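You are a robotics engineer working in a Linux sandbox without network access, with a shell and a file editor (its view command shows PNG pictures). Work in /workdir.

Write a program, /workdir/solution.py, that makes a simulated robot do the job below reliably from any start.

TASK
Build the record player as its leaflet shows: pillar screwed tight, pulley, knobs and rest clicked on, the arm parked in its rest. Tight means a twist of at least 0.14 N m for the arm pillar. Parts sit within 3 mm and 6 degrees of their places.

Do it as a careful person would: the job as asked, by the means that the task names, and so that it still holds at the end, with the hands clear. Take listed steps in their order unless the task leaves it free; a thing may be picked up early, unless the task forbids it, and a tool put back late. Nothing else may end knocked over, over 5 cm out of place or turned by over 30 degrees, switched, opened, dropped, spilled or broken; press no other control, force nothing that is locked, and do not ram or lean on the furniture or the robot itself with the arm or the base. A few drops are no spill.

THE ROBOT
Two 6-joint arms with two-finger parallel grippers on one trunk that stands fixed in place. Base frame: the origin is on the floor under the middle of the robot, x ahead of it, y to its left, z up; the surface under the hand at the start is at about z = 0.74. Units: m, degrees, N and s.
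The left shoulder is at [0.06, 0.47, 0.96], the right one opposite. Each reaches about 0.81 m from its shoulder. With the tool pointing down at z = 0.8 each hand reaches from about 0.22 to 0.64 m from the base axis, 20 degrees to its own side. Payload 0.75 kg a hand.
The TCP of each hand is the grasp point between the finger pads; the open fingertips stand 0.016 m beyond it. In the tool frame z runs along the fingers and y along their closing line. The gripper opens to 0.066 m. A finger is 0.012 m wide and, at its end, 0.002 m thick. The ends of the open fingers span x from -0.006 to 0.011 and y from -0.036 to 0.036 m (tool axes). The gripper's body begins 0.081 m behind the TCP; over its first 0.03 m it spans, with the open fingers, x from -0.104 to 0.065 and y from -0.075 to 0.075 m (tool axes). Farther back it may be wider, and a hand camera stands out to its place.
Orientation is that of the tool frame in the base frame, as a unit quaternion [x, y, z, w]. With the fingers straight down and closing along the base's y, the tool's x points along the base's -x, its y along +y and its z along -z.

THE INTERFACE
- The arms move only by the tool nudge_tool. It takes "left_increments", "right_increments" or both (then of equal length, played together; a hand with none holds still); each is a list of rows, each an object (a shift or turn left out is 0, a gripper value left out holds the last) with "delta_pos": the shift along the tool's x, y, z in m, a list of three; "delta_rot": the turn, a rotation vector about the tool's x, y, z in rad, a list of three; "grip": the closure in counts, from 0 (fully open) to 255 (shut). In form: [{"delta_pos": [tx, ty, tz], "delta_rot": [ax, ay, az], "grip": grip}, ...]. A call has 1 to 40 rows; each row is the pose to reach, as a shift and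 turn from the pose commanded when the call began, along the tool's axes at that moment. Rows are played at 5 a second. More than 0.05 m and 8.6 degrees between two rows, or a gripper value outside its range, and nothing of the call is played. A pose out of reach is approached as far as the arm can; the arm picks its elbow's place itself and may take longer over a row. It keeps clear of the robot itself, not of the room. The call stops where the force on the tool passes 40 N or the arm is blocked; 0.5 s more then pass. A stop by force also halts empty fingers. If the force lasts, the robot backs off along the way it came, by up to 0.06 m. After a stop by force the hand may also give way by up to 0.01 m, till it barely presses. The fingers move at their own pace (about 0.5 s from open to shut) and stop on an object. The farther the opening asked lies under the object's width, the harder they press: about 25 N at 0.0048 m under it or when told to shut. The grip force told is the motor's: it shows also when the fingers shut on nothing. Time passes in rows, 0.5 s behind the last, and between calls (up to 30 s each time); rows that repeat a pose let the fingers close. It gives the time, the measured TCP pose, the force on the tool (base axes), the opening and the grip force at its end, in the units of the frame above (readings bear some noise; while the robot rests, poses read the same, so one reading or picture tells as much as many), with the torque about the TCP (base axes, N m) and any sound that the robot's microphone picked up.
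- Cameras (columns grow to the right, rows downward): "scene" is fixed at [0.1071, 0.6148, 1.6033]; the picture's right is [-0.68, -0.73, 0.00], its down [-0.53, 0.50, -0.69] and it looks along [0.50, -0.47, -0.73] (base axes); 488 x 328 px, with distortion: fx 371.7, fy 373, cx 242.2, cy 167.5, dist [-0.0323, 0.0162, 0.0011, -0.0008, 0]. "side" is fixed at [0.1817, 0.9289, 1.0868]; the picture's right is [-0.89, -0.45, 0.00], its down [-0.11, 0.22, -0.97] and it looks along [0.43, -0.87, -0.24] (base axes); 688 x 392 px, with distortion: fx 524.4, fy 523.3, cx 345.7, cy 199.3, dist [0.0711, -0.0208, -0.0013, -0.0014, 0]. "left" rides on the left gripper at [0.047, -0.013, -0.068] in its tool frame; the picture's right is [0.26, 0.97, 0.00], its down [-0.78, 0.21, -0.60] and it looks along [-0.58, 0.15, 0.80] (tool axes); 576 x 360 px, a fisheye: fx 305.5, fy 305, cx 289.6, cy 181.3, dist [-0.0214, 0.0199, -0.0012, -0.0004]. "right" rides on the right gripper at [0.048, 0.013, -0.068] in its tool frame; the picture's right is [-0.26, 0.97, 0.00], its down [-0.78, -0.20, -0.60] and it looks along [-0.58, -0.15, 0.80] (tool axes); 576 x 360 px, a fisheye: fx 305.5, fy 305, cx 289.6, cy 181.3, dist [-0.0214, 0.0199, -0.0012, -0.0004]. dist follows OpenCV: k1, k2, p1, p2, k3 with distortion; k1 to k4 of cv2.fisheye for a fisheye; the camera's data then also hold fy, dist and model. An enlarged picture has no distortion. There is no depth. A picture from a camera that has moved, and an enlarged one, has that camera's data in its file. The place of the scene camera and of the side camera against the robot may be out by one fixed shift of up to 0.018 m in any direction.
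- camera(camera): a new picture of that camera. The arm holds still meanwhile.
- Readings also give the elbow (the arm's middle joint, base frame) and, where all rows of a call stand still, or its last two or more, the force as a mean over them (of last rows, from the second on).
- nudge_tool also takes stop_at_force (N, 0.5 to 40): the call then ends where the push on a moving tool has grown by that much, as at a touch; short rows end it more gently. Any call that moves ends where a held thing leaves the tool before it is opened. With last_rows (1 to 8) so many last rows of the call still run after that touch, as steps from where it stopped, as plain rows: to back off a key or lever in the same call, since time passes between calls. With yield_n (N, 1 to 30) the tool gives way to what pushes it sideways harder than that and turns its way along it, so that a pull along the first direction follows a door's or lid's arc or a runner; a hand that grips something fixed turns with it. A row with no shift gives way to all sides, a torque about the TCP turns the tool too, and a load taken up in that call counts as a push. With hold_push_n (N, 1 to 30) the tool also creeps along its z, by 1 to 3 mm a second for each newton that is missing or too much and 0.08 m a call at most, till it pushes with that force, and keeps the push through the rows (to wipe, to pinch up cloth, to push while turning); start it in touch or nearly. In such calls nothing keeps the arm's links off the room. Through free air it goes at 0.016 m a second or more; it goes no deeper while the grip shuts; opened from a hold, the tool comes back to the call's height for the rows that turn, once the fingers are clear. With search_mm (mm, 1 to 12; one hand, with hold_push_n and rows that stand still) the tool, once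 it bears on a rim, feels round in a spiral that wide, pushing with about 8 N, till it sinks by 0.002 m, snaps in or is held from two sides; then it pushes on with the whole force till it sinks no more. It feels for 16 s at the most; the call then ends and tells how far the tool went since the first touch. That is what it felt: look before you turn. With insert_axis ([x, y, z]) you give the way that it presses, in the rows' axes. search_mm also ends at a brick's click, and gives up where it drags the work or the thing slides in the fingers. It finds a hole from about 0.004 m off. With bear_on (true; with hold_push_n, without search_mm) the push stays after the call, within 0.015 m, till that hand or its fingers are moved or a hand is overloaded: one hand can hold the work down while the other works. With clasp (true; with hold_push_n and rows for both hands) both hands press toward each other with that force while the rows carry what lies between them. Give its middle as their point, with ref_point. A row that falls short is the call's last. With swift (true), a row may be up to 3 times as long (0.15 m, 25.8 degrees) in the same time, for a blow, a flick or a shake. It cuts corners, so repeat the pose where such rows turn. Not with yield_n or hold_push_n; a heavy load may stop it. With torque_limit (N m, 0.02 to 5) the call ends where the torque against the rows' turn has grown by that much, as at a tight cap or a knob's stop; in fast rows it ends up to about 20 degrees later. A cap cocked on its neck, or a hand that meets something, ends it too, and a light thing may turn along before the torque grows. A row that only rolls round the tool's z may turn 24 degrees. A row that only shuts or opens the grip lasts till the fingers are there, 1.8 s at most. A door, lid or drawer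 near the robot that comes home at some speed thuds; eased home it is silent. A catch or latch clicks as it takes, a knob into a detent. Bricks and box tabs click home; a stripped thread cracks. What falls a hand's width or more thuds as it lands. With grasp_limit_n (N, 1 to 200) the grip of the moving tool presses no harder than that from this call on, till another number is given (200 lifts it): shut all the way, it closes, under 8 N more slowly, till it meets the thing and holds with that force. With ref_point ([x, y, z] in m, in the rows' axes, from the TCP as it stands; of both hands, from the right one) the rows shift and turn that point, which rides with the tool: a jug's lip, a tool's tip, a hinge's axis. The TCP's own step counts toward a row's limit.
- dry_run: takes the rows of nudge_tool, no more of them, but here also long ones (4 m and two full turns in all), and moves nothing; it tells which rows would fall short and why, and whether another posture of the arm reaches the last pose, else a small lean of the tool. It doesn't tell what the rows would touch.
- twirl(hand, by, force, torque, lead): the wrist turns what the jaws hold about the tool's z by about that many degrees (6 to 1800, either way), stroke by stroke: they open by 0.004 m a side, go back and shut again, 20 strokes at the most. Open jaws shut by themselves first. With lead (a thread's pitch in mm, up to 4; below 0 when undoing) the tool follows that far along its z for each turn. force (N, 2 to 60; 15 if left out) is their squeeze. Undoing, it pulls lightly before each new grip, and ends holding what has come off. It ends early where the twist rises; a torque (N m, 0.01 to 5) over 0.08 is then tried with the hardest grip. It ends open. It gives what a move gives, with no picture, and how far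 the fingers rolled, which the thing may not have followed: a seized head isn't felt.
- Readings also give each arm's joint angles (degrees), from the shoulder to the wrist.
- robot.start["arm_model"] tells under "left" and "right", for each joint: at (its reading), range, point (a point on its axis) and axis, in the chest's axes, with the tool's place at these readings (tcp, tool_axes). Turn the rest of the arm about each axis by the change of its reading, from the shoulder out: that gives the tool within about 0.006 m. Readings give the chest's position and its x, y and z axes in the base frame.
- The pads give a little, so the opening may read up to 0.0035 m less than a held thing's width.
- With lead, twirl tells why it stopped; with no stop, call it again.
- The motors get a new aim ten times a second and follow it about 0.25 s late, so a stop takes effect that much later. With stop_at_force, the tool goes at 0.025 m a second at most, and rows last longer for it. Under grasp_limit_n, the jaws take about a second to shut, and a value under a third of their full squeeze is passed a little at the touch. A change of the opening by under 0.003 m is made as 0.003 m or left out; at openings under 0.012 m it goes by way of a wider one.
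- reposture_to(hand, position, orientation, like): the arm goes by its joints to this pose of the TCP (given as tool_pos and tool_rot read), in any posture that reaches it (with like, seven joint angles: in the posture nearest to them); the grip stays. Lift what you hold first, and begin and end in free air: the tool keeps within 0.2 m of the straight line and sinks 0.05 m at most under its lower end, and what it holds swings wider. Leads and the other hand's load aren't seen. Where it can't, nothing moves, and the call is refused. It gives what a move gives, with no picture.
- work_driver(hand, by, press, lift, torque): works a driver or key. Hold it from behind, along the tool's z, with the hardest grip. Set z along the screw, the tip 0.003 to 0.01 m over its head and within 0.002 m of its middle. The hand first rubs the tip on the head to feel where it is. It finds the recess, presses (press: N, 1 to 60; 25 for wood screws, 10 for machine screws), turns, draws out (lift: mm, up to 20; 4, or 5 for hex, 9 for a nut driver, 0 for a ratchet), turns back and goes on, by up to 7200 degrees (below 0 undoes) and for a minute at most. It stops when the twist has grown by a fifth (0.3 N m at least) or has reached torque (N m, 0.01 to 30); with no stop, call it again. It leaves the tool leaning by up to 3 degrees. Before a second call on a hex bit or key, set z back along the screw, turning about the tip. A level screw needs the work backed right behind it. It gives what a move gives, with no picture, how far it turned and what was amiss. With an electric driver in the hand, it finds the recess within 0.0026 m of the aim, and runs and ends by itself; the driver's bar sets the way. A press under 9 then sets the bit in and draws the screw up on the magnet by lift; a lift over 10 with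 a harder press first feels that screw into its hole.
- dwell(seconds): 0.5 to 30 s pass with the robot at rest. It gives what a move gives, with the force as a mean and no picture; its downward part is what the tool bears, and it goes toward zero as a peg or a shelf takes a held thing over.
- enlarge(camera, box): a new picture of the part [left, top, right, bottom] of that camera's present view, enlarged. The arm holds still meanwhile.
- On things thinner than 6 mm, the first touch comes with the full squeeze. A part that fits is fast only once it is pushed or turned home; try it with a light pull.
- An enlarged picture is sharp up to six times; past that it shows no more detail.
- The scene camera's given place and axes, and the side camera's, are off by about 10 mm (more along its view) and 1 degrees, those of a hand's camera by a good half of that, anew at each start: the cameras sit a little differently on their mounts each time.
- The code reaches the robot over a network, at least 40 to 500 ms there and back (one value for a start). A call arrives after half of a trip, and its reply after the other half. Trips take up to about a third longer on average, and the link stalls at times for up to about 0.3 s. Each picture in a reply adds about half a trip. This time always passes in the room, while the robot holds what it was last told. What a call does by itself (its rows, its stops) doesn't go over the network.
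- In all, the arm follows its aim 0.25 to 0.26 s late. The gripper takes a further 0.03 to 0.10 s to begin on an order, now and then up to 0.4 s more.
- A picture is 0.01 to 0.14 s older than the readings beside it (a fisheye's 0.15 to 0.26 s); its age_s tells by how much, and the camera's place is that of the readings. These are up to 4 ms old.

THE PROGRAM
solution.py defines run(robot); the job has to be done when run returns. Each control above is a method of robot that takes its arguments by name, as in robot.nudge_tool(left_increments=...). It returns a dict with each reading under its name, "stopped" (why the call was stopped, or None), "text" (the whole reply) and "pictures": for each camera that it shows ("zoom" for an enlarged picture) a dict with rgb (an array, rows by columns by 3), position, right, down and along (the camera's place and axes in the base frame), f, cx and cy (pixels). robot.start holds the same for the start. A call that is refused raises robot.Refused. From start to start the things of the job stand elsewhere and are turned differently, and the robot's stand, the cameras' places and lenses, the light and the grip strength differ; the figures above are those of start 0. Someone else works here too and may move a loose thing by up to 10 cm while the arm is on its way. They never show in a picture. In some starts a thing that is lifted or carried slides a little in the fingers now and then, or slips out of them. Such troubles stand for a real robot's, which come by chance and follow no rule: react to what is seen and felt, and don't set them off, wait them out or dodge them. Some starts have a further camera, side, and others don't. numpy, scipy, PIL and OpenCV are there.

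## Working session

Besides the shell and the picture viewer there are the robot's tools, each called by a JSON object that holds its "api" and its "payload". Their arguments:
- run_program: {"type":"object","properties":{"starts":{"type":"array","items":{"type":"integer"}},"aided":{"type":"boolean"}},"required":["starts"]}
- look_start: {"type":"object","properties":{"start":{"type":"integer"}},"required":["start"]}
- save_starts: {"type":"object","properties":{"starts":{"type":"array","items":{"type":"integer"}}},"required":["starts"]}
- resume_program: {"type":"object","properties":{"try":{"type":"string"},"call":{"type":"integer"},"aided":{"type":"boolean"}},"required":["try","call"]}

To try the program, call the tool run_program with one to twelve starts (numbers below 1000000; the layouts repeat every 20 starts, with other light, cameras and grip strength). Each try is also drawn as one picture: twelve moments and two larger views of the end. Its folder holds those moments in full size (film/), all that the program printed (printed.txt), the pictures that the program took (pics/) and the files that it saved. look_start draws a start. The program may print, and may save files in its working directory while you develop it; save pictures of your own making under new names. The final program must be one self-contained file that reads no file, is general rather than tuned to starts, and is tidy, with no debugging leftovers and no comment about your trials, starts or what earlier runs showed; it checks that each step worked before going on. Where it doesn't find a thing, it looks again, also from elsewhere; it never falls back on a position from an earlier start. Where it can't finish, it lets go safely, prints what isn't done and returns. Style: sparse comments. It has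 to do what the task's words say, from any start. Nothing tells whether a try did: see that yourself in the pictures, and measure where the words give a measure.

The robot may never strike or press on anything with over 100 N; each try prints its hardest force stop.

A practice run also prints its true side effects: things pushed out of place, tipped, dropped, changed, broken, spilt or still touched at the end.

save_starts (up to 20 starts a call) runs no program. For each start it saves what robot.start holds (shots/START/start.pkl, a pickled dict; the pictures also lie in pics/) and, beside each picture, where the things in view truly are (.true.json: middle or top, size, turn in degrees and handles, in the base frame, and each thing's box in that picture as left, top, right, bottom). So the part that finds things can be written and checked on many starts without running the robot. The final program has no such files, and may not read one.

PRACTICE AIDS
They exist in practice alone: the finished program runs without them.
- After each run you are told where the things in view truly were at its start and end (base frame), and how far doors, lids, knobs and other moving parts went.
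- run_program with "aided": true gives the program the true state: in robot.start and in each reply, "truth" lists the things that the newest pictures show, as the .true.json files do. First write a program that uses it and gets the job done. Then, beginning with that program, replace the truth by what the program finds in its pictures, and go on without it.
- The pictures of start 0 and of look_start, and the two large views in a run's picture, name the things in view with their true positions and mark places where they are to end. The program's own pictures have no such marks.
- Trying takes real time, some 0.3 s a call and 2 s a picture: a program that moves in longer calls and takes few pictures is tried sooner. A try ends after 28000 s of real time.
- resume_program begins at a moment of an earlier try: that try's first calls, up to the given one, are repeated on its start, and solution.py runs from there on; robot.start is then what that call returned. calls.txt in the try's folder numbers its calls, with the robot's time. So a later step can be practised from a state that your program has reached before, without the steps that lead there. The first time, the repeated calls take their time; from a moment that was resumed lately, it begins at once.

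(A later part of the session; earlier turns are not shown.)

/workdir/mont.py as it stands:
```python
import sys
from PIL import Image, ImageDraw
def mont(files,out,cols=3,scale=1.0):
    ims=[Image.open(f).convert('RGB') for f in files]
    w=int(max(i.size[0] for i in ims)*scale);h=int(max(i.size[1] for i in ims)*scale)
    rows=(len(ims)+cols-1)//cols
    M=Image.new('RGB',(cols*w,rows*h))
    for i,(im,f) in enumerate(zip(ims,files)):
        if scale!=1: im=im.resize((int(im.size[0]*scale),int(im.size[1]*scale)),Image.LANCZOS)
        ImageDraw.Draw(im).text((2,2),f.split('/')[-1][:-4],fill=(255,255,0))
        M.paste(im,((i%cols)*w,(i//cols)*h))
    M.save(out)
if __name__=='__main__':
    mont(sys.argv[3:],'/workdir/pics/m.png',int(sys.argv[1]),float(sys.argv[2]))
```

```bash
cd /workdir; for s in 60 63 65 70; do echo "=== $s"; n=$(grep -n "CK STEP 7" runs/022_start$s/log.txt | head -1 | cut -d: -f1); tail -n +$n runs/022_start$s/log.txt | grep -vE "^     feed|^(left|right) [0-9] met" | sed -E 's/ +/ /g; s/\[ /[/g; s/ \]/]/g' | cut -c1-170 | head -n 34; done
```

```text
=== 60
== CK STEP 7 tone arm call 562 t 1026 cpu 113
locate balance weight 0.89 [-0. 5.5 12.2] [0. -179.9 4.1] [102, 103]
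plan balance weight right goal cost 0.0 0.2 0.0 w23/31 tilt 1 2
pregrasp met 0.91 [-0.4 -0.3 0.8] [0.2 -0.1 -0.] 104
at grasp True [-0.5 -0. -0.2] [-0.1 0.2 0.2]
held met 0.84 [-0.1 -0.1 0.8] [-0. -0. 0.1] w 0.0224 105
== CK picked call 579 t 1062 cpu 115
held met 0.84 [0. -0. 0.2] [-0. -0.2 0.3] w 0.0224 106
plinth met 0.71 [1. -0.3 -0.6] [-0.1 0.3 -0.] [107]
aim met 0.90 [-0.1 -0. 1.9] [0.2 0. 1.8] [0.1 0. 0.1] [108, 109]
 fed left 22.4 side [0.8 0.4 -0.8] ang 0.7 F [-2.1 -2.6 0.6] T [-0.03 0.1 -0.04] w 0.0224 598
== CK entered call 598 t 1084 cpu 116
 push 2 left 14.3 side [1.8 0.9 -2.1] ang 0.6 F [-2.2 -4.2 -2.8] T [0.09 -0.1 0.] w 0.0224 599
 push 2 left 5.7 side [1.6 0.8 -2.3] ang 0.7 F [-3.3 -5.3 -0.5] T [0.05 -0.06 -0.01] w 0.0224 600
 push 2 left -0.4 side [1.6 0.8 -2.5] ang 0.6 F [-2.3 -5.3 0.] T [0.12 -0.04 -0.03] w 0.0224 601
 push 2 left -0.7 side [1.4 0.6 -2.5] ang 0.4 F [-3.1 -6.2 -0.5] T [0.09 -0.07 0.] w 0.0224 602
 push 4 left -1.4 side [1.5 0.7 -2.6] ang 0.3 F [-1.5 -7.6 0.8] T [-0.05 -0.1 0.02] w 0.0224 603
 push 6 left -3.4 side [2.3 1.1 -2.7] ang 0.2 F [-1.5 -10.2 -1.2] T [-0.03 -0.15 -0.04] w 0.0224 604
 push 6 left -3.6 side [2.1 1. -2.7] ang 0.2 F [-2.9 -11.4 0.2] T [-0.08 -0.09 0.03] w 0.0224 605
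locate balance weight 0.82 [-1.7 1.5 0.8] [-1.5 -1.1 -0.] [110, 111]
plinth met 0.64 [-0.8 -0.1 0.5] [-0.1 -0.3 0.] [112]
SEAT balance weight [1.2 10.8 11.7] [1.2 -0.2 2.5] 1.7 deg
!! TROUBLE balance weight the balance weight is not home call 614 rc/k_fit.py", line 190, in fit
== CK trouble call 614 t 1107 cpu 118
find plinth met 0.33 [137.2 2.3 -5.5] [-5.5 0.5 -0.] 113
find plinth met 0.70 [0. -0.3 -0.2] [-0.1 0. -0.1] 114
locate balance weight 0.79 [0.4 0.4 0.1] [-0.1 -0.1 -0.] [115, 116]
plan balance weight right goal cost 0.1 0.1 0.0 w23/31 tilt 8 6
pregrasp met 0.84 [-1.7 -0.5 1.2] [0.1 1.2 0.] 117
at grasp True [-2. -0.5 0.3] [0.3 -0.1 -0.4]
held met 0.77 [0.3 -0.1 0.2] [0. 0.6 0.3] w 0.0227 118
== CK picked call 636 t 1146 cpu 123
held met 0.78 [-0.1 -0.1 0.2] [0. 0. 0.2] w 0.0227 119
plinth met 0.50 [-0.8 0.5 -0.] [0.3 -0.1 -0.1] [120]
=== 63
== CK STEP 7 tone arm call 658 t 1247 cpu 156
locate balance weight 0.89 [1. 5.9 14.8] [-0.1 176.8 -0.5] [129, 130]
plan balance weight right goal cost 0.0 0.3 0.0 w23/31 tilt 6 32
pregrasp met 0.90 [0.5 0.3 -0.1] [-0.2 -0. -0.] 131
at grasp True [1. -0.4 -0.] [0.1 -0.6 0.]
held met 0.83 [0.5 -0. 0.8] [0. -0.2 0.4] w 0.0224 132
== CK picked call 676 t 1281 cpu 158
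held met 0.85 [0.1 -0. -0.1] [0. 0.2 0.2] w 0.0224 133
plinth met 0.70 [0.5 -0.9 -1.6] [0.7 -0.2 0.1] [134]
aim met 0.79 [-0.3 -0.5 1.1] [0.3 -0.3 1.] [0.1 0. -0.2] [135, 136]
 fed left 24.6 side [-0.1 0.9 -1.] ang 2.0 F [3.1 1.7 -1.7] T [0. -0.08 -0.06] w 0.0224 692
== CK entered call 692 t 1298 cpu 159
 push 2 left 19.6 side [0. -0.1 -0.3] ang 0.5 F [6.7 2.6 -1.9] T [-0.06 0.06 0.04] w 0.0224 693
 push 2 left 14.6 side [0.1 -0.6 -0.7] ang 0.5 F [6.4 2.4 0.1] T [-0.05 0.07 0.06] w 0.0224 694
 push 2 left 9.6 side [0. -0.5 -0.4] ang 0.6 F [5.1 2.5 -0.9] T [-0.05 0.06 0.06] w 0.0224 695
 push 2 left 5.1 side [0. -0.4 -0.4] ang 0.5 F [6.1 2.2 -1.7] T [-0.04 0.02 0.07] w 0.0224 696
 push 2 left 0.3 side [0. -0.2 -0.8] ang 0.5 F [5.2 1.9 -0.4] T [-0.07 0.09 0.08] w 0.0224 697
 push 2 left -0.9 side [0. 0. -1.] ang 0.5 F [7.2 2. -2.2] T [-0.06 0.1 0.01] w 0.0224 698
 push 2 left -1.5 side [-0. 0.2 -1.6] ang 0.3 F [7.5 3. -1.8] T [-0.03 0.1 0.04] w 0.0224 699
 push 4 left -2.3 side [0. -0.3 -3.] ang 0.2 F [8.7 2.2 0.4] T [-0.02 0.06 0.04] w 0.0224 700
 push 6 left -3.0 side [0.1 -1. -3.9] ang 0.2 F [9.7 2.4 -1.3] T [0.02 0. 0.01] w 0.0224 701
locate balance weight 0.85 [2.5 2.4 2.7] [-1.7 0.8 0.] [137, 138]
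plinth met 0.55 [-0.6 0.6 0.3] [-0.3 0.2 -0.2] [139]
SEAT balance weight [1.1 10.6 11.7] [1.1 -0.4 2.5] 1.4 deg
!! TROUBLE balance weight the balance weight is not home call 710 rc/k_fit.py", line 190, in fit
== CK trouble call 710 t 1322 cpu 162
find plinth met 0.61 [-0.6 -0. 2.4] [-0.6 -0.7 -0.1] 140
locate balance weight 0.86 [-0. -0.2 -0.] [-0. -0.1 -0.] [141, 142]
plan balance weight right goal cost 0.0 0.3 0.0 w23/31 tilt 6 31
pregrasp met 0.74 [-0.4 0.2 -0.2] [0. 0.3 0.] 143
at grasp True [1.1 -0.3 1.1] [0.1 -0.1 0.]
held met 0.59 [0.8 0. -0.] [0.1 0.5 0.4] w 0.0224 144
== CK picked call 729 t 1358 cpu 166
held met 0.62 [-0.1 -0.1 0.2] [-0. 0. 0.2] w 0.0224 145
=== 65
== CK STEP 7 tone arm call 647 t 1095 cpu 120
locate balance weight 0.90 [-0.4 2.5 -2.5] [-4.3 0.6 -0.] [122, 123]
plan balance weight right goal cost 0.1 1.7 0.0 w23/31 tilt 17 50
pregrasp met 0.92 [0.4 -0.1 -0.2] [2. -0.5 -0.] 124
at grasp True [0.9 -0.9 0.2] [-0.4 -1.3 0.3]
held met 0.89 [0.3 0.2 0.6] [0. 1.4 0.] w 0.0223 125
== CK picked call 666 t 1134 cpu 122
held met 0.91 [0.6 0. 1.] [0.1 1.6 0.2] w 0.0223 126
plinth met 0.77 [-1. 0.1 -0.4] [-0.5 -0.4 -0.1] [127]
aim met 0.92 [-0.4 -0.6 0.9] [-0.3 -0.3 0.6] [0.5 -0. 0.4] [128, 129]
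 fed left 31.8 side [-1.4 -0.4 -0.2] ang 1.6 F [2.7 6.6 -3.1] T [-0.02 0.06 -0.05] w 0.0223 677
 stirred left 27.9 side [-2.2 -0.7 0.7] ang 0.3 F [0. 4.8 -2.4] T [-0.02 -0.03 0.01] w 0.0223 678
 stirred left 23.0 side [-2.2 -0.7 -1.1] ang 1.0 F [-2. 4.1 -2.3] T [-0.08 0.15 -0.04] w 0.0223 679
== CK entered call 679 t 1160 cpu 123
 push 2 left 21.3 side [-2. -0.6 -0.8] ang 0.1 F [0.9 6.4 -2.5] T [-0.11 0.06 -0.06] w 0.0223 680
 push 2 left 20.3 side [-2. -0.6 -0.8] ang 0.1 F [-0.4 5.3 -2.1] T [-0.11 -0.03 -0.05] w 0.0223 681
 push 2 left 20.1 side [-2.1 -0.6 -0.8] ang 0.2 F [0.9 6.2 -2.4] T [-0.05 0.03 -0.04] w 0.0223 682
 push 4 left 16.9 side [-2.2 -0.7 -1.1] ang 0.5 F [-0.5 5.4 -2.1] T [0. 0.04 -0.02] w 0.0223 683
 push 4 left 13.3 side [-2. -0.6 -1.] ang 0.3 F [0. 6.5 -1.5] T [-0.08 0.08 -0.05] w 0.0223 684
 push 4 left 11.6 side [-2.1 -0.6 -1.1] ang 0.3 F [-0.7 6.2 -1.1] T [-0.06 0.09 -0.05] w 0.0223 685
 push 4 left 10.6 side [-2. -0.6 -0.9] ang 0.3 F [-0.4 6.2 -2.] T [-0.06 0.07 -0.07] w 0.0223 686
 push 4 left 10.4 side [-2. -0.6 -1.] ang 0.3 F [-2. 6. -1.8] T [-0.06 0.01 -0.02] w 0.0223 687
 push 6 left 5.0 side [-2.4 -0.7 -1.4] ang 1.0 F [-5.5 0.4 -0.6] T [-0.09 0.13 -0.13] w 0.0223 688
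 push 6 left -0.0 side [-2.4 -0.7 -1.3] ang 0.6 F [-4.2 2.3 -1.] T [0.05 0.15 0.02] w 0.0223 689
 push 6 left -0.1 side [-2.4 -0.7 -1.4] ang 0.5 F [-2.6 5. -1.6] T [0. 0.12 -0.05] w 0.0223 690
locate balance weight 0.80 [-2.5 -1.1 0.5] [-0.6 1.4 -131.5] [130, 131]
plinth met 0.71 [1.3 -0.2 -0.5] [-0. -0.2 -0.1] [132]
SEAT balance weight [-1.7 10.9 11.3] [-1.7 -0.1 2.1] 1.4 deg
!! TROUBLE balance weight the balance weight is not home call 699 rc/k_fit.py", line 190, in fit
== CK trouble call 699 t 1197 cpu 125
find plinth met 0.80 [1. 0. 1.1] [0.2 0.5 -0.2] 133
locate balance weight 0.75 [-0.5 0.9 1.5] [1. 0.7 -0.] [134, 135]
plan balance weight left goal cost 0.0 0.0 0.0 w23/31 tilt 0 3
pregrasp met 0.85 [-1.2 -0.5 0.2] [-0.3 -0.1 0.] 136
=== 70
== CK STEP 7 tone arm call 600 t 970 cpu 119
locate balance weight 0.90 [0.8 -4. -7.5] [-4.7 -2.4 179.9] [105, 106]
plan balance weight right goal cost 0.0 0.1 0.0 w23/31 tilt 1 15
pregrasp met 0.90 [-0.3 -0.3 0.3] [-0.5 0.3 0.] 107
at grasp True [1.6 -1.2 -0.2] [0.2 -0.1 0.1]
held met 0.83 [0.4 -0.3 0.7] [-0. 0.5 0.2] w 0.0223 108
== CK picked call 617 t 1000 cpu 121
held met 0.87 [0.1 0. -0.1] [-0. 0.1 -0.1] w 0.0223 109
plinth met 0.77 [1.4 -0.4 -0.1] [0.9 0. -0.3] [110]
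aim met 0.92 [-0. -0.1 0.8] [0.1 0. 0.7] [0.1 0. 0.] [111, 112]
 fed left 25.2 side [0.1 0.6 -0.1] ang 1.3 F [4.9 3.5 -1.4] T [0.01 0.03 0.] w 0.0223 633
== CK entered call 633 t 1015 cpu 121
 push 2 left 19.2 side [-0.1 -0.4 -0.4] ang 0.4 F [5.5 2.5 -1.6] T [-0.08 0.08 -0.01] w 0.0223 634
 push 2 left 12.3 side [-0.1 -0.6 -0.4] ang 0.6 F [4.7 1.1 0.1] T [-0.08 0.06 0.04] w 0.0223 635
 push 2 left 4.6 side [-0. -0.3 -0.7] ang 0.6 F [4.4 2.8 -0.6] T [-0.07 0.04 0.03] w 0.0223 636
 push 2 left -1.5 side [0. -0. -1.1] ang 0.4 F [4.8 2.3 -0.6] T [-0.04 0.06 0.01] w 0.0223 637
 push 2 left -1.8 side [0.3 1.3 -1.7] ang 0.3 F [7.6 4.5 -1.2] T [0.03 0.02 0.02] w 0.0223 638
 push 4 left -1.7 side [0.4 1.7 -2.1] ang 0.6 F [9.2 2.3 -0.7] T [-0.05 0.02 -0.06] w 0.0223 639
 push 6 left -1.8 side [0.4 1.8 -2.3] ang 0.7 F [11.4 2.9 -0.9] T [-0.04 0.01 -0.01] w 0.0223 640
locate balance weight 0.86 [-1.3 -0.3 0.3] [-0.6 3.2 163.9] [113, 114]
plinth met 0.72 [-0.1 -0.2 0.9] [-0.4 -0.3 -0.1] [115]
SEAT balance weight [0.9 10. 11.2] [0.9 -1. 2.] 1.2 deg
!! TROUBLE balance weight the balance weight is not home call 649 rc/k_fit.py", line 190, in fit
== CK trouble call 649 t 1034 cpu 124
find plinth met 0.79 [-2. 0.8 -0.5] [-0.5 0.5 0.3] 116
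locate balance weight 0.85 [0.2 0.1 18.2] [-0.2 180. 0.1] [117, 118]
plan balance weight right goal cost 0.0 0.1 0.0 w23/31 tilt 1 15
pregrasp met 0.81 [-0.6 0.7 0.] [-0.3 0.6 -0.] 119
at grasp True [-0.6 0.7 -0.1] [0.1 -0.1 -0.]
held met 0.78 [0.3 -0.3 0.5] [-0. 0.3 0.3] w 0.0229 120
== CK picked call 668 t 1060 cpu 127
held met 0.80 [0. 0. -0.1] [0. 0. -0.1] w 0.0229 121
plinth met 0.42 [-0.5 0. -0.8] [-0.2 -0. -0.1] [122]
aim met 0.20 [-1. 0.3 1.3] [0.1 -1. 1.] [0.3 0. 0.3] [123, 124]
```

```bash
cd /workdir; cat src/d_arm.py src/g_parts.py
```

```text
UPPER_ARM, FOREARM, HAND, ELBOW_SET = 0.30589, 0.29993, 0.19982, 11.31
FULL_OPENING = 0.066
TIP = np.array([3.6, 0, 16]) * MM
STIFFNESS = np.array([75, 310, 300, 48, 80, 20])
WIDE = (118, 0, 458, 310)
OPEN_HAND = np.vstack([finger_cloud(FULL_OPENING), body_cloud(FULL_OPENING)])
DOWN = np.diag([-1.0, 1.0, -1.0])


def spin(axis, degrees):
    """Rotations about a base axis (1 for y, 2 for z), for any array of angles."""
    c, s = np.cos(np.radians(degrees)), np.sin(np.radians(degrees))
    i, j = (2, 0) if axis == 1 else (0, 1)
    R = np.zeros(np.shape(degrees) + (3, 3))
    R[..., axis, axis], R[..., i, i], R[..., j, j], R[..., i, j], R[..., j, i] = 1, c, c, -s, s
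    return R


def tool_pose(shoulder, q):
    q = np.asarray(q, float)
    waist = spin(2, q[..., 0])
    forearm = waist @ spin(1, q[..., 1] + q[..., 2])
    M = np.zeros(q.shape[:-1] + (4, 4))
    M[..., :3, :3] = forearm @ spin(2, q[..., 3]) @ spin(1, q[..., 4]) @ spin(2, q[..., 5])
    M[..., :3, 3] = shoulder + UPPER_ARM * (waist @ spin(1, q[..., 1] + ELBOW_SET))[..., 2] + FOREARM * forearm[..., 2] + HAND * M[..., :3, 2]
    M[..., 3, 3] = 1
    return M


def joint_angles(shoulder, M):
    """The joint angles with the elbow up and the forearm rolled least, and the wrist's distance from the shoulder."""
    w = M[..., :3, 3] - HAND * M[..., :3, 2] - shoulder
    d = norm(w, axis=-1)
    waist = np.degrees(np.arctan2(w[..., 1], w[..., 0]))
    slope = np.degrees(np.arccos(w[..., 2] / d))
    upper, fore = (slope + sign * np.degrees(np.arccos(np.clip((a * a + d * d - b * b) / (2 * a * d), -1, 1)))
                   for sign, a, b in ((-1, UPPER_ARM, FOREARM), (1, FOREARM, UPPER_ARM)))
    Q = np.swapaxes(spin(2, waist) @ spin(1, fore), -1, -2) @ M[..., :3, :3]
    s = np.where(Q[..., 0, 2] < 0, -1, 1)
    wrist = np.degrees([np.arctan2(s * Q[..., 1, 2], s * Q[..., 0, 2]), s * np.arccos(np.clip(Q[..., 2, 2], -1, 1)), np.arctan2(s * Q[..., 2, 1], -s * Q[..., 2, 0])])
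    return np.stack([waist, upper - ELBOW_SET, fore - upper + ELBOW_SET, *wrist], -1), d


def jacobian(shoulder, q, point):
    """How a point of the tool shifts and the tool turns for each radian of each joint."""
    here, there = tool_pose(shoulder, q), tool_pose(shoulder, q + np.degrees(1e-6) * np.eye(6))
    return np.array([np.r_[apply(M, point) - apply(here, point), rotvec(M[:3, :3] @ here[:3, :3].T)] for M in there]).T / 1e-6


def backlash(q):
    """How far each joint's command may stray before friction lets it follow, in degrees."""
    return np.array([0.1, 0.5 + 0.011 * np.clip(q[1], 0, 45), 0.24, 0.1, 0.15, 0.1])


def straight(A, B, stride=0.03, degrees=7.0):
    distance, turned = apart(A, B)
    n = int(max(1, np.ceil(distance / stride), np.ceil(turned / degrees)))
    r = rotvec(A[:3, :3].T @ B[:3, :3])
    return [frame(A[:3, :3] @ rot(r * i / n), A[:3, 3] + (B[:3, 3] - A[:3, 3]) * i / n) for i in range(1, n + 1)]


class Arm:
    """One arm with its camera. Poses are true ones: the joints' offsets and the camera's seat are taken out."""

    def __init__(self, robot, side, readings):
        self.robot, self.side, self.readings = robot, side, readings
        self.sign = 1 if side == "left" else -1
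        self.shoulder = np.array([0.06, 0.47 * self.sign, 0.96])
        self.lens = View(robot.start["pictures"][side])
        self.offsets = np.zeros(6)
        self.seat_error = np.zeros(6)
        self.seats = [inv(self.read()) @ self.lens.told]
        self.command, self.slack, self.sag = self.read(), np.zeros(6), np.zeros(6)
        self.heard, self.green = "", None
        self.load, self.held, self.pinch = None, None, FULL_OPENING

    def __getitem__(self, key):
        return np.array(self.readings[f"{self.side}_{key}"])

    def read(self):
        return frame(Rotation.from_quat(self["tool_rot"]).as_matrix(), self["tool_pos"])

    def angles(self, read):
        return joint_angles(self.shoulder, read)[0]

    def correction(self, read, offsets=None):
        q = self.angles(read)
        return tool_pose(self.shoulder, q + (self.offsets if offsets is None else offsets)) @ inv(tool_pose(self.shoulder, q))

    def true(self, read):
        return self.correction(read) @ read

    def as_read(self, pose):
        return self.correction(pose, -self.offsets) @ pose

    @property
    def pose(self):
        return self.true(self.read())

    @property
    def mount(self):
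        seats = np.array(self.seats)
        return step(frame(Rotation.from_matrix(seats[:, :3, :3]).mean().as_matrix(), seats[:, :3, 3].mean(0)), self.seat_error)

    def cloud(self):
        """Points on the hand and what it holds."""
        if self.load is None:
            return OPEN_HAND
        return np.vstack([finger_cloud(self.pinch), body_cloud(self.pinch), apply(self.held, self.load.part.cloud)])

    def joints(self, poses):
        q, stretch = joint_angles(self.shoulder, poses)
        return q - self.offsets, stretch

    def strain(self, poses):
        """A cost for how near its limits the arm is at these poses; infinite beyond them."""
        q, stretch = self.joints(poses)
        room = np.stack([(0.6 - stretch) / 0.025, (stretch - 0.17) / 0.05, (67 - q[..., 1]) / 8, (75 - np.abs(q[..., 3])) / 25,
                         (121 - q[..., 4]) / 10, (q[..., 4] - 12) / 12, (166 - np.abs(q[..., 5])) / 15, (100 - np.abs(q[..., 0])) / 10])
        return np.where((room > 0).all(0), ((1 - room.clip(0, 1)) ** 2).sum(0), np.inf)

    def call(self, control, **options):
        reply = getattr(self.robot, control)(**options)
        self.readings.update(reply)
        self.heard += " ".join(line for line in reply["text"].splitlines() if line.startswith("heard"))
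        return reply

    def play(self, commands, grip=None, **options):
        """Run rows to these poses as the motors read them; tell why they stopped, if they did."""
        for i in range(0, len(commands), 40):
            moves = [inv(self.command) @ M for M in commands[i:i + 40]]
            rows = [{"delta_pos": D[:3, 3].tolist(), "delta_rot": rotvec(D[:3, :3]).tolist()} for D in moves]
            if grip is not None:
                rows[0]["grip"] = int(np.clip(round(255 * (1 - grip / FULL_OPENING)), 0, 255))
            stopped = self.call("nudge_tool", **{f"{self.side}_increments": rows}, **options)["stopped"]
            path = self.angles(np.array([self.command] + commands[i:i + 40]))
            for q, change in zip(path[1:], np.diff(path, axis=0)):
                self.slack = np.clip(self.slack + change, -backlash(q), backlash(q))
            self.command = self.read() if stopped else self.command @ moves[-1]
            if stopped:
                return stopped
        return None

    def correct(self, pose, point=TIP, within=0.3 * MM):
        """One step that takes a point of the tool to where it is at a pose, allowing for the joints' friction."""
        read, goal = self.read(), self.as_read(pose)
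        scale, q = np.repeat((1 / within, 1 / 0.015), 3), self.angles(read)
        miss = scale * np.r_[apply(goal, point) - apply(read, point), rotvec(goal[:3, :3] @ read[:3, :3].T)]
        J = scale[:, None] * jacobian(self.shoulder, q, point) * np.radians(1)
        change = np.linalg.solve(J.T @ J + np.diag((0.5 + 1.5 * backlash(q)) ** 2), J.T @ miss)
        change += 0.7 * np.tanh(np.abs(change) / 0.1) ** 2 * (backlash(q) * np.sign(change) - self.slack)
        return self.play(straight(self.command, tool_pose(self.shoulder, self.angles(self.command) + change.clip(-6, 6)), 0.008, 3))

    def miss(self, pose, point=TIP):
        return apply(pose, point) - apply(self.pose, point)

    def feed(self, pose, way, point=TIP, slow=0.0, stride=2 * MM):
        """Creep up to a pose along a way, keeping to that line, in short strides over the last slow stretch; tell whether it got there."""
        pushes = []
        for _ in range(int(slow / stride) + 14):
            left = self.miss(pose, point) @ way
            if left < 0.7 * MM and pushes:
                return True
            asked = left if left < 1.4 * stride else np.clip(0.5 * (left - slow), stride, 0.015)
            if self.correct(shifted(pose, -way * (left - asked)), point):
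                return False
            pushes.append(-self["force"] @ way)
            L('     feed',mm(self.miss(pose,point)@way),'side',mm(norm(np.cross(self.miss(pose,point),way))),'F %.1f'%pushes[-1],self.robot.n) #dbg
            if left - self.miss(pose, point) @ way > 0.6 * asked and pushes[-1] < np.median(pushes) + 2:
                self.tare()
            elif pushes[-1] > max(np.median(pushes[:3]), 0) + 4:
                return False
        return False

    def tare(self):
        """Note how far the joints hang from their command in free air."""
        self.sag = (self.sag + self.angles(self.command) - self.angles(self.read()) - self.slack).clip(-3, 3) / 2

    def bearing(self, q, lead, force, point):
        """The command under which the joints, leading their friction by so much, are at q with a point of the tool bearing on something."""
        load = np.degrees(jacobian(self.shoulder, q, point)[:3].T @ force / STIFFNESS)
        return tool_pose(self.shoulder, q + self.sag + lead + load)

    def bear(self, pose, way, force, point=TIP, stir=0.0):
        """Push along a way from a pose; with stir, feel round in circles of that width meanwhile."""
        def command(d):
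            q, onward = (self.angles(self.as_read(shifted(pose, d * stir + k * (way + d)))) for k in (0, 3 * MM))
            return self.bearing(q, 0.8 * backlash(q) * np.tanh((onward - q) / 0.1), (way + 0.4 * d) * force, point)

        across = swing(EZ, way if way[2] > 0 else -way)
        commands = straight(self.command, command(np.zeros(3)), 0.005, 3)
        commands += [command(across @ (np.cos(t), np.sin(t), 0) * min(t / 9, (18 - t) / 4, 1)) for t in (range(1, 19) if stir else ())]
        return self.play(commands + commands[-1:])

    def follow(self, poses, force=(0, 0, 0), point=TIP, **options):
        """Go along a path of near poses, bearing on something with a force."""
        commands, lead, last = [self.command], self.slack, self.angles(self.read())
        for q in self.angles(np.array([self.as_read(pose) for pose in poses])):
            lead, last = np.clip(lead + 8 * (q - last), -0.8 * backlash(q), 0.8 * backlash(q)), q
            commands += straight(commands[-1], self.bearing(q, lead, force, point), 0.045, 8.4)
        return self.play(commands[1:] + commands[-1:] * 2, **options)

    def relax(self):
        return self.bear(self.pose, np.zeros(3), 0)

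    def grip(self, opening, **options):
        self.play([self.command], opening, **options)
        return float(self["width"])

    def sweep(self, A, B):
        """Poses between A and B with the joints turning evenly."""
        a, b = (self.angles(self.as_read(M)) + self.offsets for M in (A, B))
        fine = tool_pose(self.shoulder, np.linspace(a, b, 41))
        lengths = np.array([apart(M, N) for M, N in zip(fine, fine[1:])]).max(0) * 40
        return list(tool_pose(self.shoulder, np.linspace(a, b, int(max(lengths / (0.028, 6.8))) + 2)))

    def view(self, box=None):
        if box is None:
            picture = self.robot.camera(camera=self.side)["pictures"][self.side]
        else:
            picture = self.robot.enlarge(camera=self.side, box=[int(round(b)) for b in box])["pictures"]["zoom"]
        view = View(picture)
        view.arm, view.read, view.width = self, self.read(), float(self["width"])
        self.seats.append(inv(view.read) @ view.told)
        return self.place(view)

    def place(self, view):
        """Give a picture of this hand its true pose, and the fingers as things in the way."""
        view.pose = step(self.correction(view.read) @ view.told, self.seat_error)
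        view.tool = view.pose @ inv(self.mount)
        view.blockers, view.green, view._paints = [], self.green, None
        view.block([(solid, view.tool, 0.5 * MM) for solid in finger_solids(view.width if self.load is None else self.pinch)])
        return view

    def sees(self, points, opening=FULL_OPENING, box=WIDE):
        """Which of these points, in the tool's frame, show past the fingers and the load."""
        uv, eye = self.lens.pixel(apply(inv(self.mount), points)), self.mount[:3, 3]
        seen = ((uv > box[:2]) & (uv < box[2:])).all(-1)
        solids = [(s, np.eye(4)) for s in finger_solids(opening)] + ([(s, self.held) for s in self.load.part.shape.solids] if self.load else [])
        for solid, place in solids:
            seen[seen] = ~solid.hides(apply(inv(place), eye), apply(inv(place), points[seen]), 1.5 * MM)
        return seen

    def zoom(self, point, radius):
        """An enlarged picture of what lies within a radius of a point."""
        X = apply(inv(self.pose @ self.mount), point)
        size = np.array(self.lens.rgb.shape[1::-1])
        half = np.clip(self.lens.focal[0] * np.arctan2(radius, norm(X)), size[0] / 12, size[1] / 2 - 1)
        middle = np.clip(self.lens.pixel(X), half, size - half)
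        return self.view([*(middle - half), *(middle + half)])
def pinches(point, closing, width, bite=4, tip=TIP, cost=0.0, pitch=7.5):
    """Grasps (tool pose in the part's frame, width, cost) on a point, from all round a closing line; in mm."""
    grasps = []
    for side, degrees in itertools.product((1, -1), np.arange(0, 360, pitch)):
        z = turn(closing, degrees) @ (EY if abs(closing[2]) > 1e-6 else -EZ)
        R = np.c_[np.cross(side * closing, z), side * closing, z]
        grasps.append((frame(R, (np.array(point) + bite * z) * MM - R @ tip), width * MM, cost))
    return grasps


def spins(count):
    return np.array([frame(turn(EZ, 360 * i / count)) for i in range(count)])


LEAD = 2.4 * MM
UPRIGHT, ON_SIDE, ON_FLANK, UPSIDE_DOWN = np.eye(3), turn(EX, 90), turn(EY, 90), turn(EX, 180)


class Part:
    """A kind of part: its shape, the ways it lies and is held, and how it goes onto its host."""

    def __init__(self, name, shape, paint, grasps, folds, lays, seats, depth, way=-EZ, host=None, clicks=False):
        self.name, self.shape, self.paint, self.spins, self.host, self.clicks = name, shape, paint, spins(folds), host, clicks
        self.seats = [frame(seat[:3, :3], seat[:3, 3] * MM) for seat in seats]
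        self.depth, self.way, self.round, self.twins = depth * MM, way, folds > 2, []
        self.run_up = -way * (self.depth + 0.014)
        self.cloud = np.vstack([shape.corners, shape.edges(EX)[0][::9]])
        self.middle = (self.cloud.min(0) + self.cloud.max(0)) / 2
        self.radius = norm(self.cloud - self.middle, axis=1).max()
        self.lays = [self.lying(R) for R in lays]
        leans = [turn(EX, 20), turn(EX, 40)] if self.round and len(lays) > 1 else []
        self.attitudes = np.array([spun @ self.lying(R) for R in [*lays, *leans]
                                   for spun in spins(1 if self.round and abs(R[2, 2]) > 0.99 else 60 if self.radius > 0.05 else 24)])
        self.grasps, self.widths, self.costs = (np.array(x) for x in zip(*[g for g in grasps if self.allows(*g[:2])]))

    def lying(self, R):
        return frame(R, -R @ self.middle * (1, 1, 0) - (self.cloud @ R[2]).min() * EZ)

    def allows(self, grasp, width):
        """Whether the hand keeps clear of the part but for the two pads."""
        fingers = apply(grasp, (finger_cloud(width)[:, None] + grid(2 * MM, 2 * MM, (EX, EZ))[1::2]).reshape(-1, 3))
        return min(solid.gap(fingers).min() for solid in self.shape.solids) > -0.3 * MM and apply(inv(grasp), self.cloud)[:, 2].min() > -0.06

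    def turned(self, A, B):
        """The angle between two poses of the part, its symmetry aside."""
        return angle(A[:3, 2], B[:3, 2]) if self.round else min(apart(A, B @ spun)[1] for spun in self.spins)


def rest_grasps():
    return [g for closing in (EX, EY) for z, bite, cost in ((26, 4, 0), (26, 1, 0.3), (13, 2.5, 0.5)) for g in pinches((0, 0, z), closing, 13.5, bite, cost=cost)]


def tone_arm_grasps():
    hub = [g for h in (0, -20, 20) for g in pinches((0, 0, 10), turn(EZ, h) @ EX, 22, cost=abs(h) / 60)]
    return hub + [g for h in range(0, 180, 15) for g in pinches((0, -25, 9.2), turn(EY, h) @ EX, 8, 3, cost=0.8, pitch=10)]


def head_grasps():
    return pinches((0, -16, 0), EX, 17.8) + pinches((0, -16, 0), EY, 32, cost=0.3) + pinches((0, -16, -2), EZ, 18, cost=0.6)


PULLEY = Part("pulley", pulley_shape(), "brass", pinches((0, 0, 8), EX, 13.8), 24, (UPRIGHT, ON_SIDE), [at(*MOTOR, 2.8)], 9.5, clicks=True)
IDLER = Part("idler wheel", idler_shape(), "red", pinches((0, 0, 6.5), EX, 35.5, 3), 24, (UPRIGHT, ON_SIDE), [at(*IDLER_PIN, 4)], 12.3)
KNOB = Part("knob", knob_shape(), "brass", pinches((0, 0, 9), EX, 22), 24, (UPRIGHT, ON_SIDE, UPSIDE_DOWN),
            [at(*shaft, 0.9) for shaft in KNOB_SHAFTS], 9.7, clicks=True)
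PLATTER = Part("platter", platter_shape(), "brown", pinches((0, 0, 30), EX, 38.2), 24, (UPRIGHT,), [at(*BEARING, 3)], 13.3)
PILLAR = Part("pillar", pillar_shape(), "black", pinches((0, 0, 25), EX, 22.1, 6, TIP * EZ) + pinches((0, 0, 26), EX, 22.1, 3, cost=0.4), 24,
              (UPRIGHT, turn(EX, 98), UPSIDE_DOWN), [at(*STUD, 0)], 10.2)
REST = Part("arm rest", rest_shape(), "black", rest_grasps(), 2, (UPRIGHT, ON_SIDE, ON_FLANK, UPSIDE_DOWN), [at(*PEG, 0)], 8, clicks=True)
TONE_ARM = Part("tone arm", tone_arm_shape(), "pale", tone_arm_grasps(), 1, (turn(EX, 4) @ ON_FLANK, turn(EX, 4) @ ON_FLANK.T, turn(EX, 9), turn(EX, 3) @ turn(EY, 180)),
                [at(*STUD, 32)], 12.2)
WEIGHT = Part("balance weight", weight_shape(), "brass", pinches((0, 0, 9), EX, 23.3), 24, (UPRIGHT, ON_SIDE), [shifted(ALONG_Y, (0, 11, 9.2))], 28.6, -EY, TONE_ARM)
HEAD = Part("pickup head", head_shape(), "red", head_grasps(), 1, (UPRIGHT, ON_SIDE, ON_SIDE.T, ON_FLANK, ON_FLANK.T, UPSIDE_DOWN),
            [at(0, -106.4, 9.2)], 13, EY, TONE_ARM)
PARTS = [PULLEY, IDLER, KNOB, PLATTER, PILLAR, REST, TONE_ARM, WEIGHT, HEAD]
STEPS = [(part, seat) for part in PARTS for seat in part.seats]
REVERSIBLE = (PULLEY, IDLER, WEIGHT)
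TONE_ARM.twins = [about(9.2 * MM * EZ, turn(EY, a)) for a in range(30, 360, 30)]
REST.twins = [about(REST.middle, turn(EZ, a) @ R) for a in (0, 90) for R in (UPRIGHT, UPSIDE_DOWN)][1:]


def likeness(views, part, pose, doubt=0.003, degrees=8):
    """The pose fitted from a near guess, and how well its edges and paints then agree with the pictures (0 to 1)."""
    pose, met = settle(views, part.shape, pose, doubt, degrees)
    return pose, (met + np.mean([match(view, part.shape, pose[None], apply(pose, part.middle), 2 * MM)[0][0] for view in views])) / 2


def polish(views, part, pose, score):
    """Try poses near a fit, and look-alike ones, for a better one."""
    tilt = min(18, 0.3 / part.radius)
    jolts = [frame(None, 2.5 * MM * d) for d in AXES] + [about(part.middle, turn(d, tilt)) for d in AXES if not (part.round and d[2])]
    for _ in range(4):
        best = max((likeness(views, part, pose @ jolt) for jolt in jolts + part.twins), key=lambda fit: fit[1])
        if best[1] < score + 0.004:
            break
        pose, score = best
    return pose, score


def identify(views, part, place, reach, tries=6):
    """The pose of a part that lies somewhere within reach of a place on the ground, and its likeness."""
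    poses = frame(None, place) @ part.attitudes
    middles = poses[:, :3, :3] @ part.middle + poses[:, :3, 3]
    centre = np.r_[place[:2], np.median(middles[:, 2])]
    scores, shifts = (np.array(x) for x in zip(*[match(view, part.shape, poses, centre, reach) for view in views]))
    taken, fits = [], [(poses[0], 0.0)]
    for k in np.argsort(-scores.sum(0)):
        if len(taken) == tries or scores[:, k].mean() < max(0.25, 0.75 * scores.mean(0).max()):
            break
        if all(part.turned(poses[k], other) > 22 for other in taken):
            taken.append(poses[k])
            seen = middles[k] + shifts[:, k]
            pose = shifted(poses[k], crossing(views, seen, seen.mean(0), 0.003) - middles[k])
            fits.append(likeness(views, part, settle(views, part.shape, pose, 0.003, 8)[0]))
    return max(fits, key=lambda fit: fit[1])
```

```bash
cd /workdir; grep -h "SEAT tone arm" runs/02[12]_start*/log.txt; ls runs/022_start63 | grep -v "^v_\|^ck_"; ls runs/022_start63/film; cat src/c_shapes.py; cat dev/lab.py
```

```text
SEAT tone arm [80.6 56.2 30.5] [ 0.3  1.2 -1.5] 1.1 deg
SEAT tone arm [79.4 55.3 30.9] [-0.9  0.3 -1.1] 1.2 deg
SEAT tone arm [79.1 55.8 31.1] [-1.2  0.8 -0.9] 0.5 deg
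SEAT tone arm [80.8 54.4 31.5] [ 0.5 -0.6 -0.5] 0.5 deg
SEAT tone arm [80.1 56.4 30.2] [-0.2  1.4 -1.8] 0.3 deg
calls.txt
film
film.png
log.txt
pics
printed.txt
solution.py
texts.txt
00_0s.png
01_42s.png
02_91s.png
03_178s.png
04_256s.png
05_354s.png
06_546s.png
07_761s.png
08_1004s.png
09_1173s.png
10_1370s.png
11_1575s.png
ALONG_Y = frame(turn(EX, -90))
MOTOR, IDLER_PIN, BEARING = (-71.0, 20.8), (-71.0, 46.6), (-39.8, 5.0)
KNOB_SHAFTS, STUD, PEG = [(-104.8, -75.8), (30.1, -75.8)], (80.3, 55.0), (80.3, -22.1)


def at(x, y, z=0):
    return frame(None, (x, y, z))


def rim(x, y, pitch):
    s = Shape(pitch)
    s.outline([(-x, y, 0), (x, y, 0), (x, -y, 0), (-x, -y, 0)])
    return s


def plinth_shape():
    s = Shape(0.9).add(rim(122, 92, 2.7), np.eye(4))

    def pin(place, r, foot, top, chamfer):
        s.lathe([(r, foot), (r, top - chamfer), (r - chamfer, top)], "pale", at(*place))

    s.block((-125, 125), (-95, 95), (-39, -1.5), "brown", edges=False)
    s.block((-122, 122), (-92, 92), (-1.5, 0), "cream", edges=False)
    s.lathe([(4.9, 0), (4.9, 1.9)], "black", at(*MOTOR))
    s.lathe([(6, 0), (6, 1.9)], "pale", at(*IDLER_PIN))
    s.lathe([(8.2, 0), (8.2, 3.45), (8.2, 16.3)], "brass", at(*BEARING))
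    s.ring(6.3, 16.3, at(*BEARING))
    pin(MOTOR, 2, 1.9, 12.3, 0.7)
    pin(IDLER_PIN, 3, 1.9, 16.3, 0.8)
    for shaft in KNOB_SHAFTS:
        pin(shaft, 3, 0, 10.6, 0.8)
    pin(STUD, 4, 0, 10.2, 1)
    s.block((-2.55, 2.55), (-2.55, 2.55), (0, 8), "pale", at(*PEG))
    return s


def board_shape():
    """The green board with its holders: a block, a bar, a peg and two rails."""
    s = Shape(1.5)
    s.block((-430, 430), (-165, 165), (-10, 0), "green", edges=False)
    for x, y, a, b, height in ((270, 76, 15, 15, 14), (270, 0, 14, 3.6, 19), (191, -30, 2.6, 2.6, 6), (338, 31, 2, 12, 3), (362, 31, 2, 12, 3)):
        s.block((x - a, x + a), (y - b, y + b), (0, height), "wood")
    return s


def box_shape(x, y, z, paint=None):
    s = Shape()
    s.block(x, y, z, paint, edges=False)
    return s


def bored(s, r, height, top=None):
    s.ring(r, 0, facing=-1)
    s.ring(top or r, height, facing=1)
    return s


def pulley_shape():
    s = Shape(0.8)
    s.lathe([(6.5, 0), (6.92, 0.4), (6.92, 13.6), (6.5, 14)], "brass", rings=(1, 2))
    return bored(s, 3.02, 14)


def idler_shape():
    s = Shape(1.2)
    s.lathe([(17, 0.2), (17.75, 0.9), (17.75, 10.1), (17, 10.8)], "red", rings=(1, 2))
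    s.lathe([(13.4, 0), (13.4, 0.2)], "pale", rings=(0,))
    s.lathe([(13.4, 10.8), (13.4, 11)], "pale", rings=(1,))
    return bored(s, 4.2, 11)


def knob_shape():
    s = Shape(1)
    s.lathe([(11, 0), (11, 10)], "pale")
    s.lathe([(10.95, 10), (10.95, 14.9), (9.45, 16.5)], "brass", rings=(1, 2))
    s.ring(4.2, 0, facing=-1)
    return s


def platter_shape():
    s = Shape(4)
    s.lathe([(75.5, 0), (75.5, 21.2)], "pale")
    s.lathe([(72, 21.2), (72, 22.1)], "brown", rings=(1,))
    s.lathe([(19.1, 22.1), (19.1, 36.9), (16, 40.1)], "pale", pitch=1.5)
    return s


def pillar_shape():
    s = Shape(1)
    s.lathe([(13.5, 0), (13.5, 13.4)], "black")
    s.lathe([(11.05, 13.4), (11.05, 17.9), (11.05, 32)], "black", rings=(1, 2))
    return bored(s, 4.4, 32, 5.4)


def rest_shape():
    s = Shape(1)
    s.block((-6.75, 6.75), (-6.75, 6.75), (0, 8.9), "black")
    s.block((-6.75, 6.75), (-6.75, 6.75), (8.9, 36.8), "black")
    for side in (1, -1):
        s.block((side * 5.6, side * 6.9), (-7.2, 7.2), (36.8, 46), "black", edges=False)
        s.outline([(side * 6.8, y, z) for y, z in ((-7.2, 36.8), (7.2, 36.8), (7.2, 46), (-7.2, 46))])
    s.ring(3.3, 0, facing=-1)
    return s


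def tone_arm_shape():
    s = Shape(1.5)
    axis = shifted(ALONG_Y, (0, 0, 9.2))
    s.lathe([(11, 0), (11, 18), (10.2, 18.8)], "pale", rings=(0, 1))
    s.lathe([(2.8, -12.2), (3.75, -11.2), (3.75, 0)], "pale", rings=(1, 2))
    s.lathe([(4, -106.4), (4, -10)], "pale", axis, (0,))
    s.lathe([(4, 10), (4, 38.6), (3, 39.6)], "pale", axis, (1,))
    s.block((-2.7, 2.7), (-119.4, -106.4), (6.5, 11.9), "black", pitch=1)
    return s


def weight_shape():
    s = Shape(1)
    s.lathe([(11.2, 0), (11.65, 0.4), (11.65, 17.6), (11.2, 18)], "brass", rings=(1, 2))
    return bored(s, 5.4, 18)


def head_shape():
    s = Shape(1)
    s.block((-8.9, 8.9), (-32, 0), (-7.15, 6.35), "red")
    s.block((-7.5, 7.5), (-29.2, -5.4), (-11.6, -7.15), "brass")
    s.outline([(-3.2, 0, -3.2), (3.2, 0, -3.2), (3.2, 0, 3.2), (-3.2, 0, 3.2)])
    for x in (-5, 5):
        s.ring(1.5, 6.75, at(x, -22.6), facing=1)
    return s


def finger_point(side, width, x, z, outer=False):
    return x, side * (width / MM / 2 + (1.75 + 0.425 * (16 - z) if outer else 0.096 * (16 - z))), z


def finger_edges(width):
    s = Shape(1.2)
    for side in (1, -1):
        def p(*where):
            return finger_point(side, width, *where)
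        s.line(p(8.6, 16), p(-1.4, 16), pitch=0.8)
        s.line(p(8.6, 16), p(16.2, -24))
        s.line(p(-1.4, 16), p(-19, -34))
        s.line(p(8.6, 16, True), p(15.4, -20, True))
        s.line(p(2.4, -1.6), p(7, -25.6), pitch=2)
        s.line(p(2.4, -1.6), p(-8.2, -31.6), pitch=2)
    return s


def finger_solids(width):
    """Each finger as its tapering end and its root."""
    solids = []
    for side in (1, -1):
        tip = [finger_point(side, width, x, 16, outer) for x in (8.6, -1.4) for outer in (False, True)]
        knee = [finger_point(side, width, x, -28, outer) for x in (17, -17) for outer in (False, True)]
        root = [(x, side * (width / MM / 2 + y), z) for x, z in ((26, -42), (26, -58), (-27, -56), (20, -81), (-20, -81)) for y in (5, 24)]
        solids += [Solid(np.array(tip + knee) * MM), Solid(np.array(knee + root) * MM)]
    return solids


def finger_cloud(width):
    """Points on the two fingers' ends, close enough together to catch a pin."""
    points = [finger_point(side, width, x, z, outer) for side in (1, -1) for z in (16, 12, 8, 4, 0, -5, -10, -16) for outer in (False, True)
              for x in np.linspace(-1.4 - 0.353 * (16 - z), 8.6 + 0.19 * (16 - z), 4)]
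    return np.array(points) * MM


def body_cloud(width):
    """Coarser points on the rest of the hand: finger roots, rail, cameras and wrist."""
    half = width / MM / 2
    roots = [(x, side * (half + y), z) for side in (1, -1) for z, xs, ys in ((-26, (-16, 0, 16), (4, 19)), (-40, (-21, 2, 25), (5, 23)), (-57, (-27, 0, 26), (7, 24))) for x in xs for y in ys]
    boxes = [((-20, 0, 20), np.linspace(-75, 75, 11), (-81, -105)), ((38, 52, 66), (-25, -12, 0, 12, 25), (-72, -96)),
             ((-104, -85, -66, -45), (-30, -15, 0, 15, 30), (-95,)), ((-104,), (-30, 0, 30), (-115, -135)), ((-35, 0, 35), (-30, 0, 30), (-140, -180, -220))]
    return np.array(roots + [p for box in boxes for p in itertools.product(*box)], float) * MM
exec(open('/workdir/dev/dv.py').read())
import io,traceback
G=globals()
def truth(robot,r=None):
    o={}
    for t in (r or robot.start).get('truth',[]): o.setdefault(t['name'],[]).append(t)
    return o
def pack(v):
    d={k:x for k,x in v.__dict__.items() if k not in('_tones','blockers','rgb')}; d['jpg']=cv2.imencode('.png',v.rgb)[1]; return d
def unpack(d):
    v=View.__new__(View); v.__dict__.update(d); v.rgb=cv2.imdecode(d['jpg'],1); v._tones={}; v._paints=None
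    v.blockers=[(s,v.tool,0.5*MM) for s in finger_solids(v.width)] if 'tool' in d else []; return v
def layout(i):
    seen={}
    for f in glob.glob(f'/workdir/shots/{i%20}/pics/*.true.json'):
        for t in json.load(open(f))['things']: seen[(t['name'],tuple(t['centre']))]=t
    return list(seen.values())
def start_no():
    try: return int(os.getcwd().split('start')[-1].split('_')[0])
    except Exception: return None
LOG=[None]
def L(*a):
    if LOG[0] is None: LOG[0]=open('log.txt','a')
    print(*a,file=LOG[0],flush=True)
class Spy:
    def __init__(s,robot,n=0): s.robot,s.n,s.start,s.Refused,s.truth,s.t=robot,n,robot.start,robot.Refused,{},0
    def __getattr__(s,name):
        def f(**kw):
            try: r=getattr(s.robot,name)(**kw)
            except s.Refused as e: L('   REFUSED',name,e); raise
            s.n+=1; s.t=r.get('t',s.t); s.last=r
            s.truth.update(truth(None,r))
            opt={k:(len(v) if 'increments' in k else v) for k,v in kw.items()}
            open('texts.txt','a').write(f'--- {s.n} {name} {opt}\n{r.get("text")}\n')
            return r
        return f
def registry(robot):
    R={k:v for k,v in G.items() if isinstance(v,(type,Part,Shape)) and (not isinstance(v,type) or v.__module__==Part.__module__)}
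    R.update({k+'.shape':v.shape for k,v in G.items() if isinstance(v,Part)}); R['robot']=robot; return R
def save(job,path):
    ids={id(v):k for k,v in registry(job.robot).items()}
    class P(pickle.Pickler):
        def persistent_id(s,o): return ids.get(id(o))
    View.__getstate__=lambda v:{**v.__dict__,'_tones':{},'_paints':None}
    P(open(path,'wb'),2).dump(job)
def load(path,robot=None):
    R=registry(robot)
    class U(pickle.Unpickler):
        def persistent_load(s,k): return R[k]
    return U(open(path,'rb')).load()
def checkpoint(job,tag):
    save(job,f'ck_{job.robot.n}.pkl'); L(f'== CK {tag} call {job.robot.n} t {job.robot.t:.0f} cpu {time.process_time():.0f}')
PICS=[]
def show(view,items,text=''):
    k=len(glob.glob('v_*.jpg')); im=draw(view,items,1,f'{k} {text}'); cv2.imwrite('v_%03d.jpg'%k,im[:,:,::-1],[1,88]); return k
def mm(x): return np.round(np.asarray(x)*1000,1)
def dpose(A,B):
    x=offset(A,B); return f'{mm(x[:3])} {np.round(np.degrees(x[3:]),1)}'
```

View /workdir/runs/022_start63/film.png

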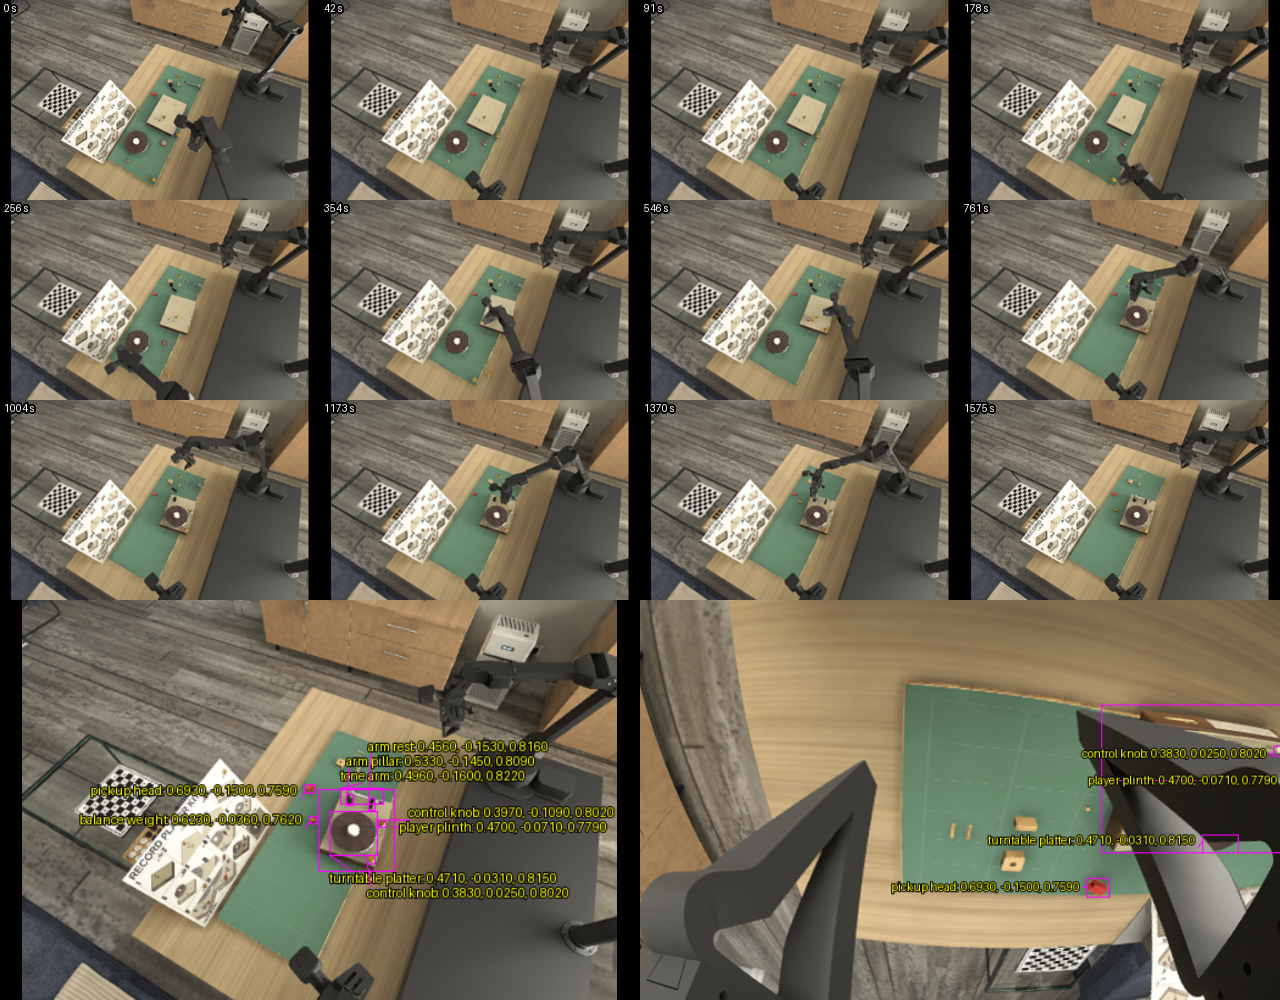

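```bash
cd /workdir; ls pics | head -80 | tr '\n' ' '; python mont.py 3 0.7 runs/022_start63/v_137.jpg runs/022_start63/v_138.jpg runs/022_start70/v_113.jpg runs/022_start70/v_114.jpg runs/022_start65/v_130.jpg runs/022_start65/v_131.jpg
```

```text
leaf_m.png m.png m1.png m_15,0.42,1.5.png m_30,0.577,0.8.png m_a.png m_b.png pillar.png rest.png scenes.png 
```

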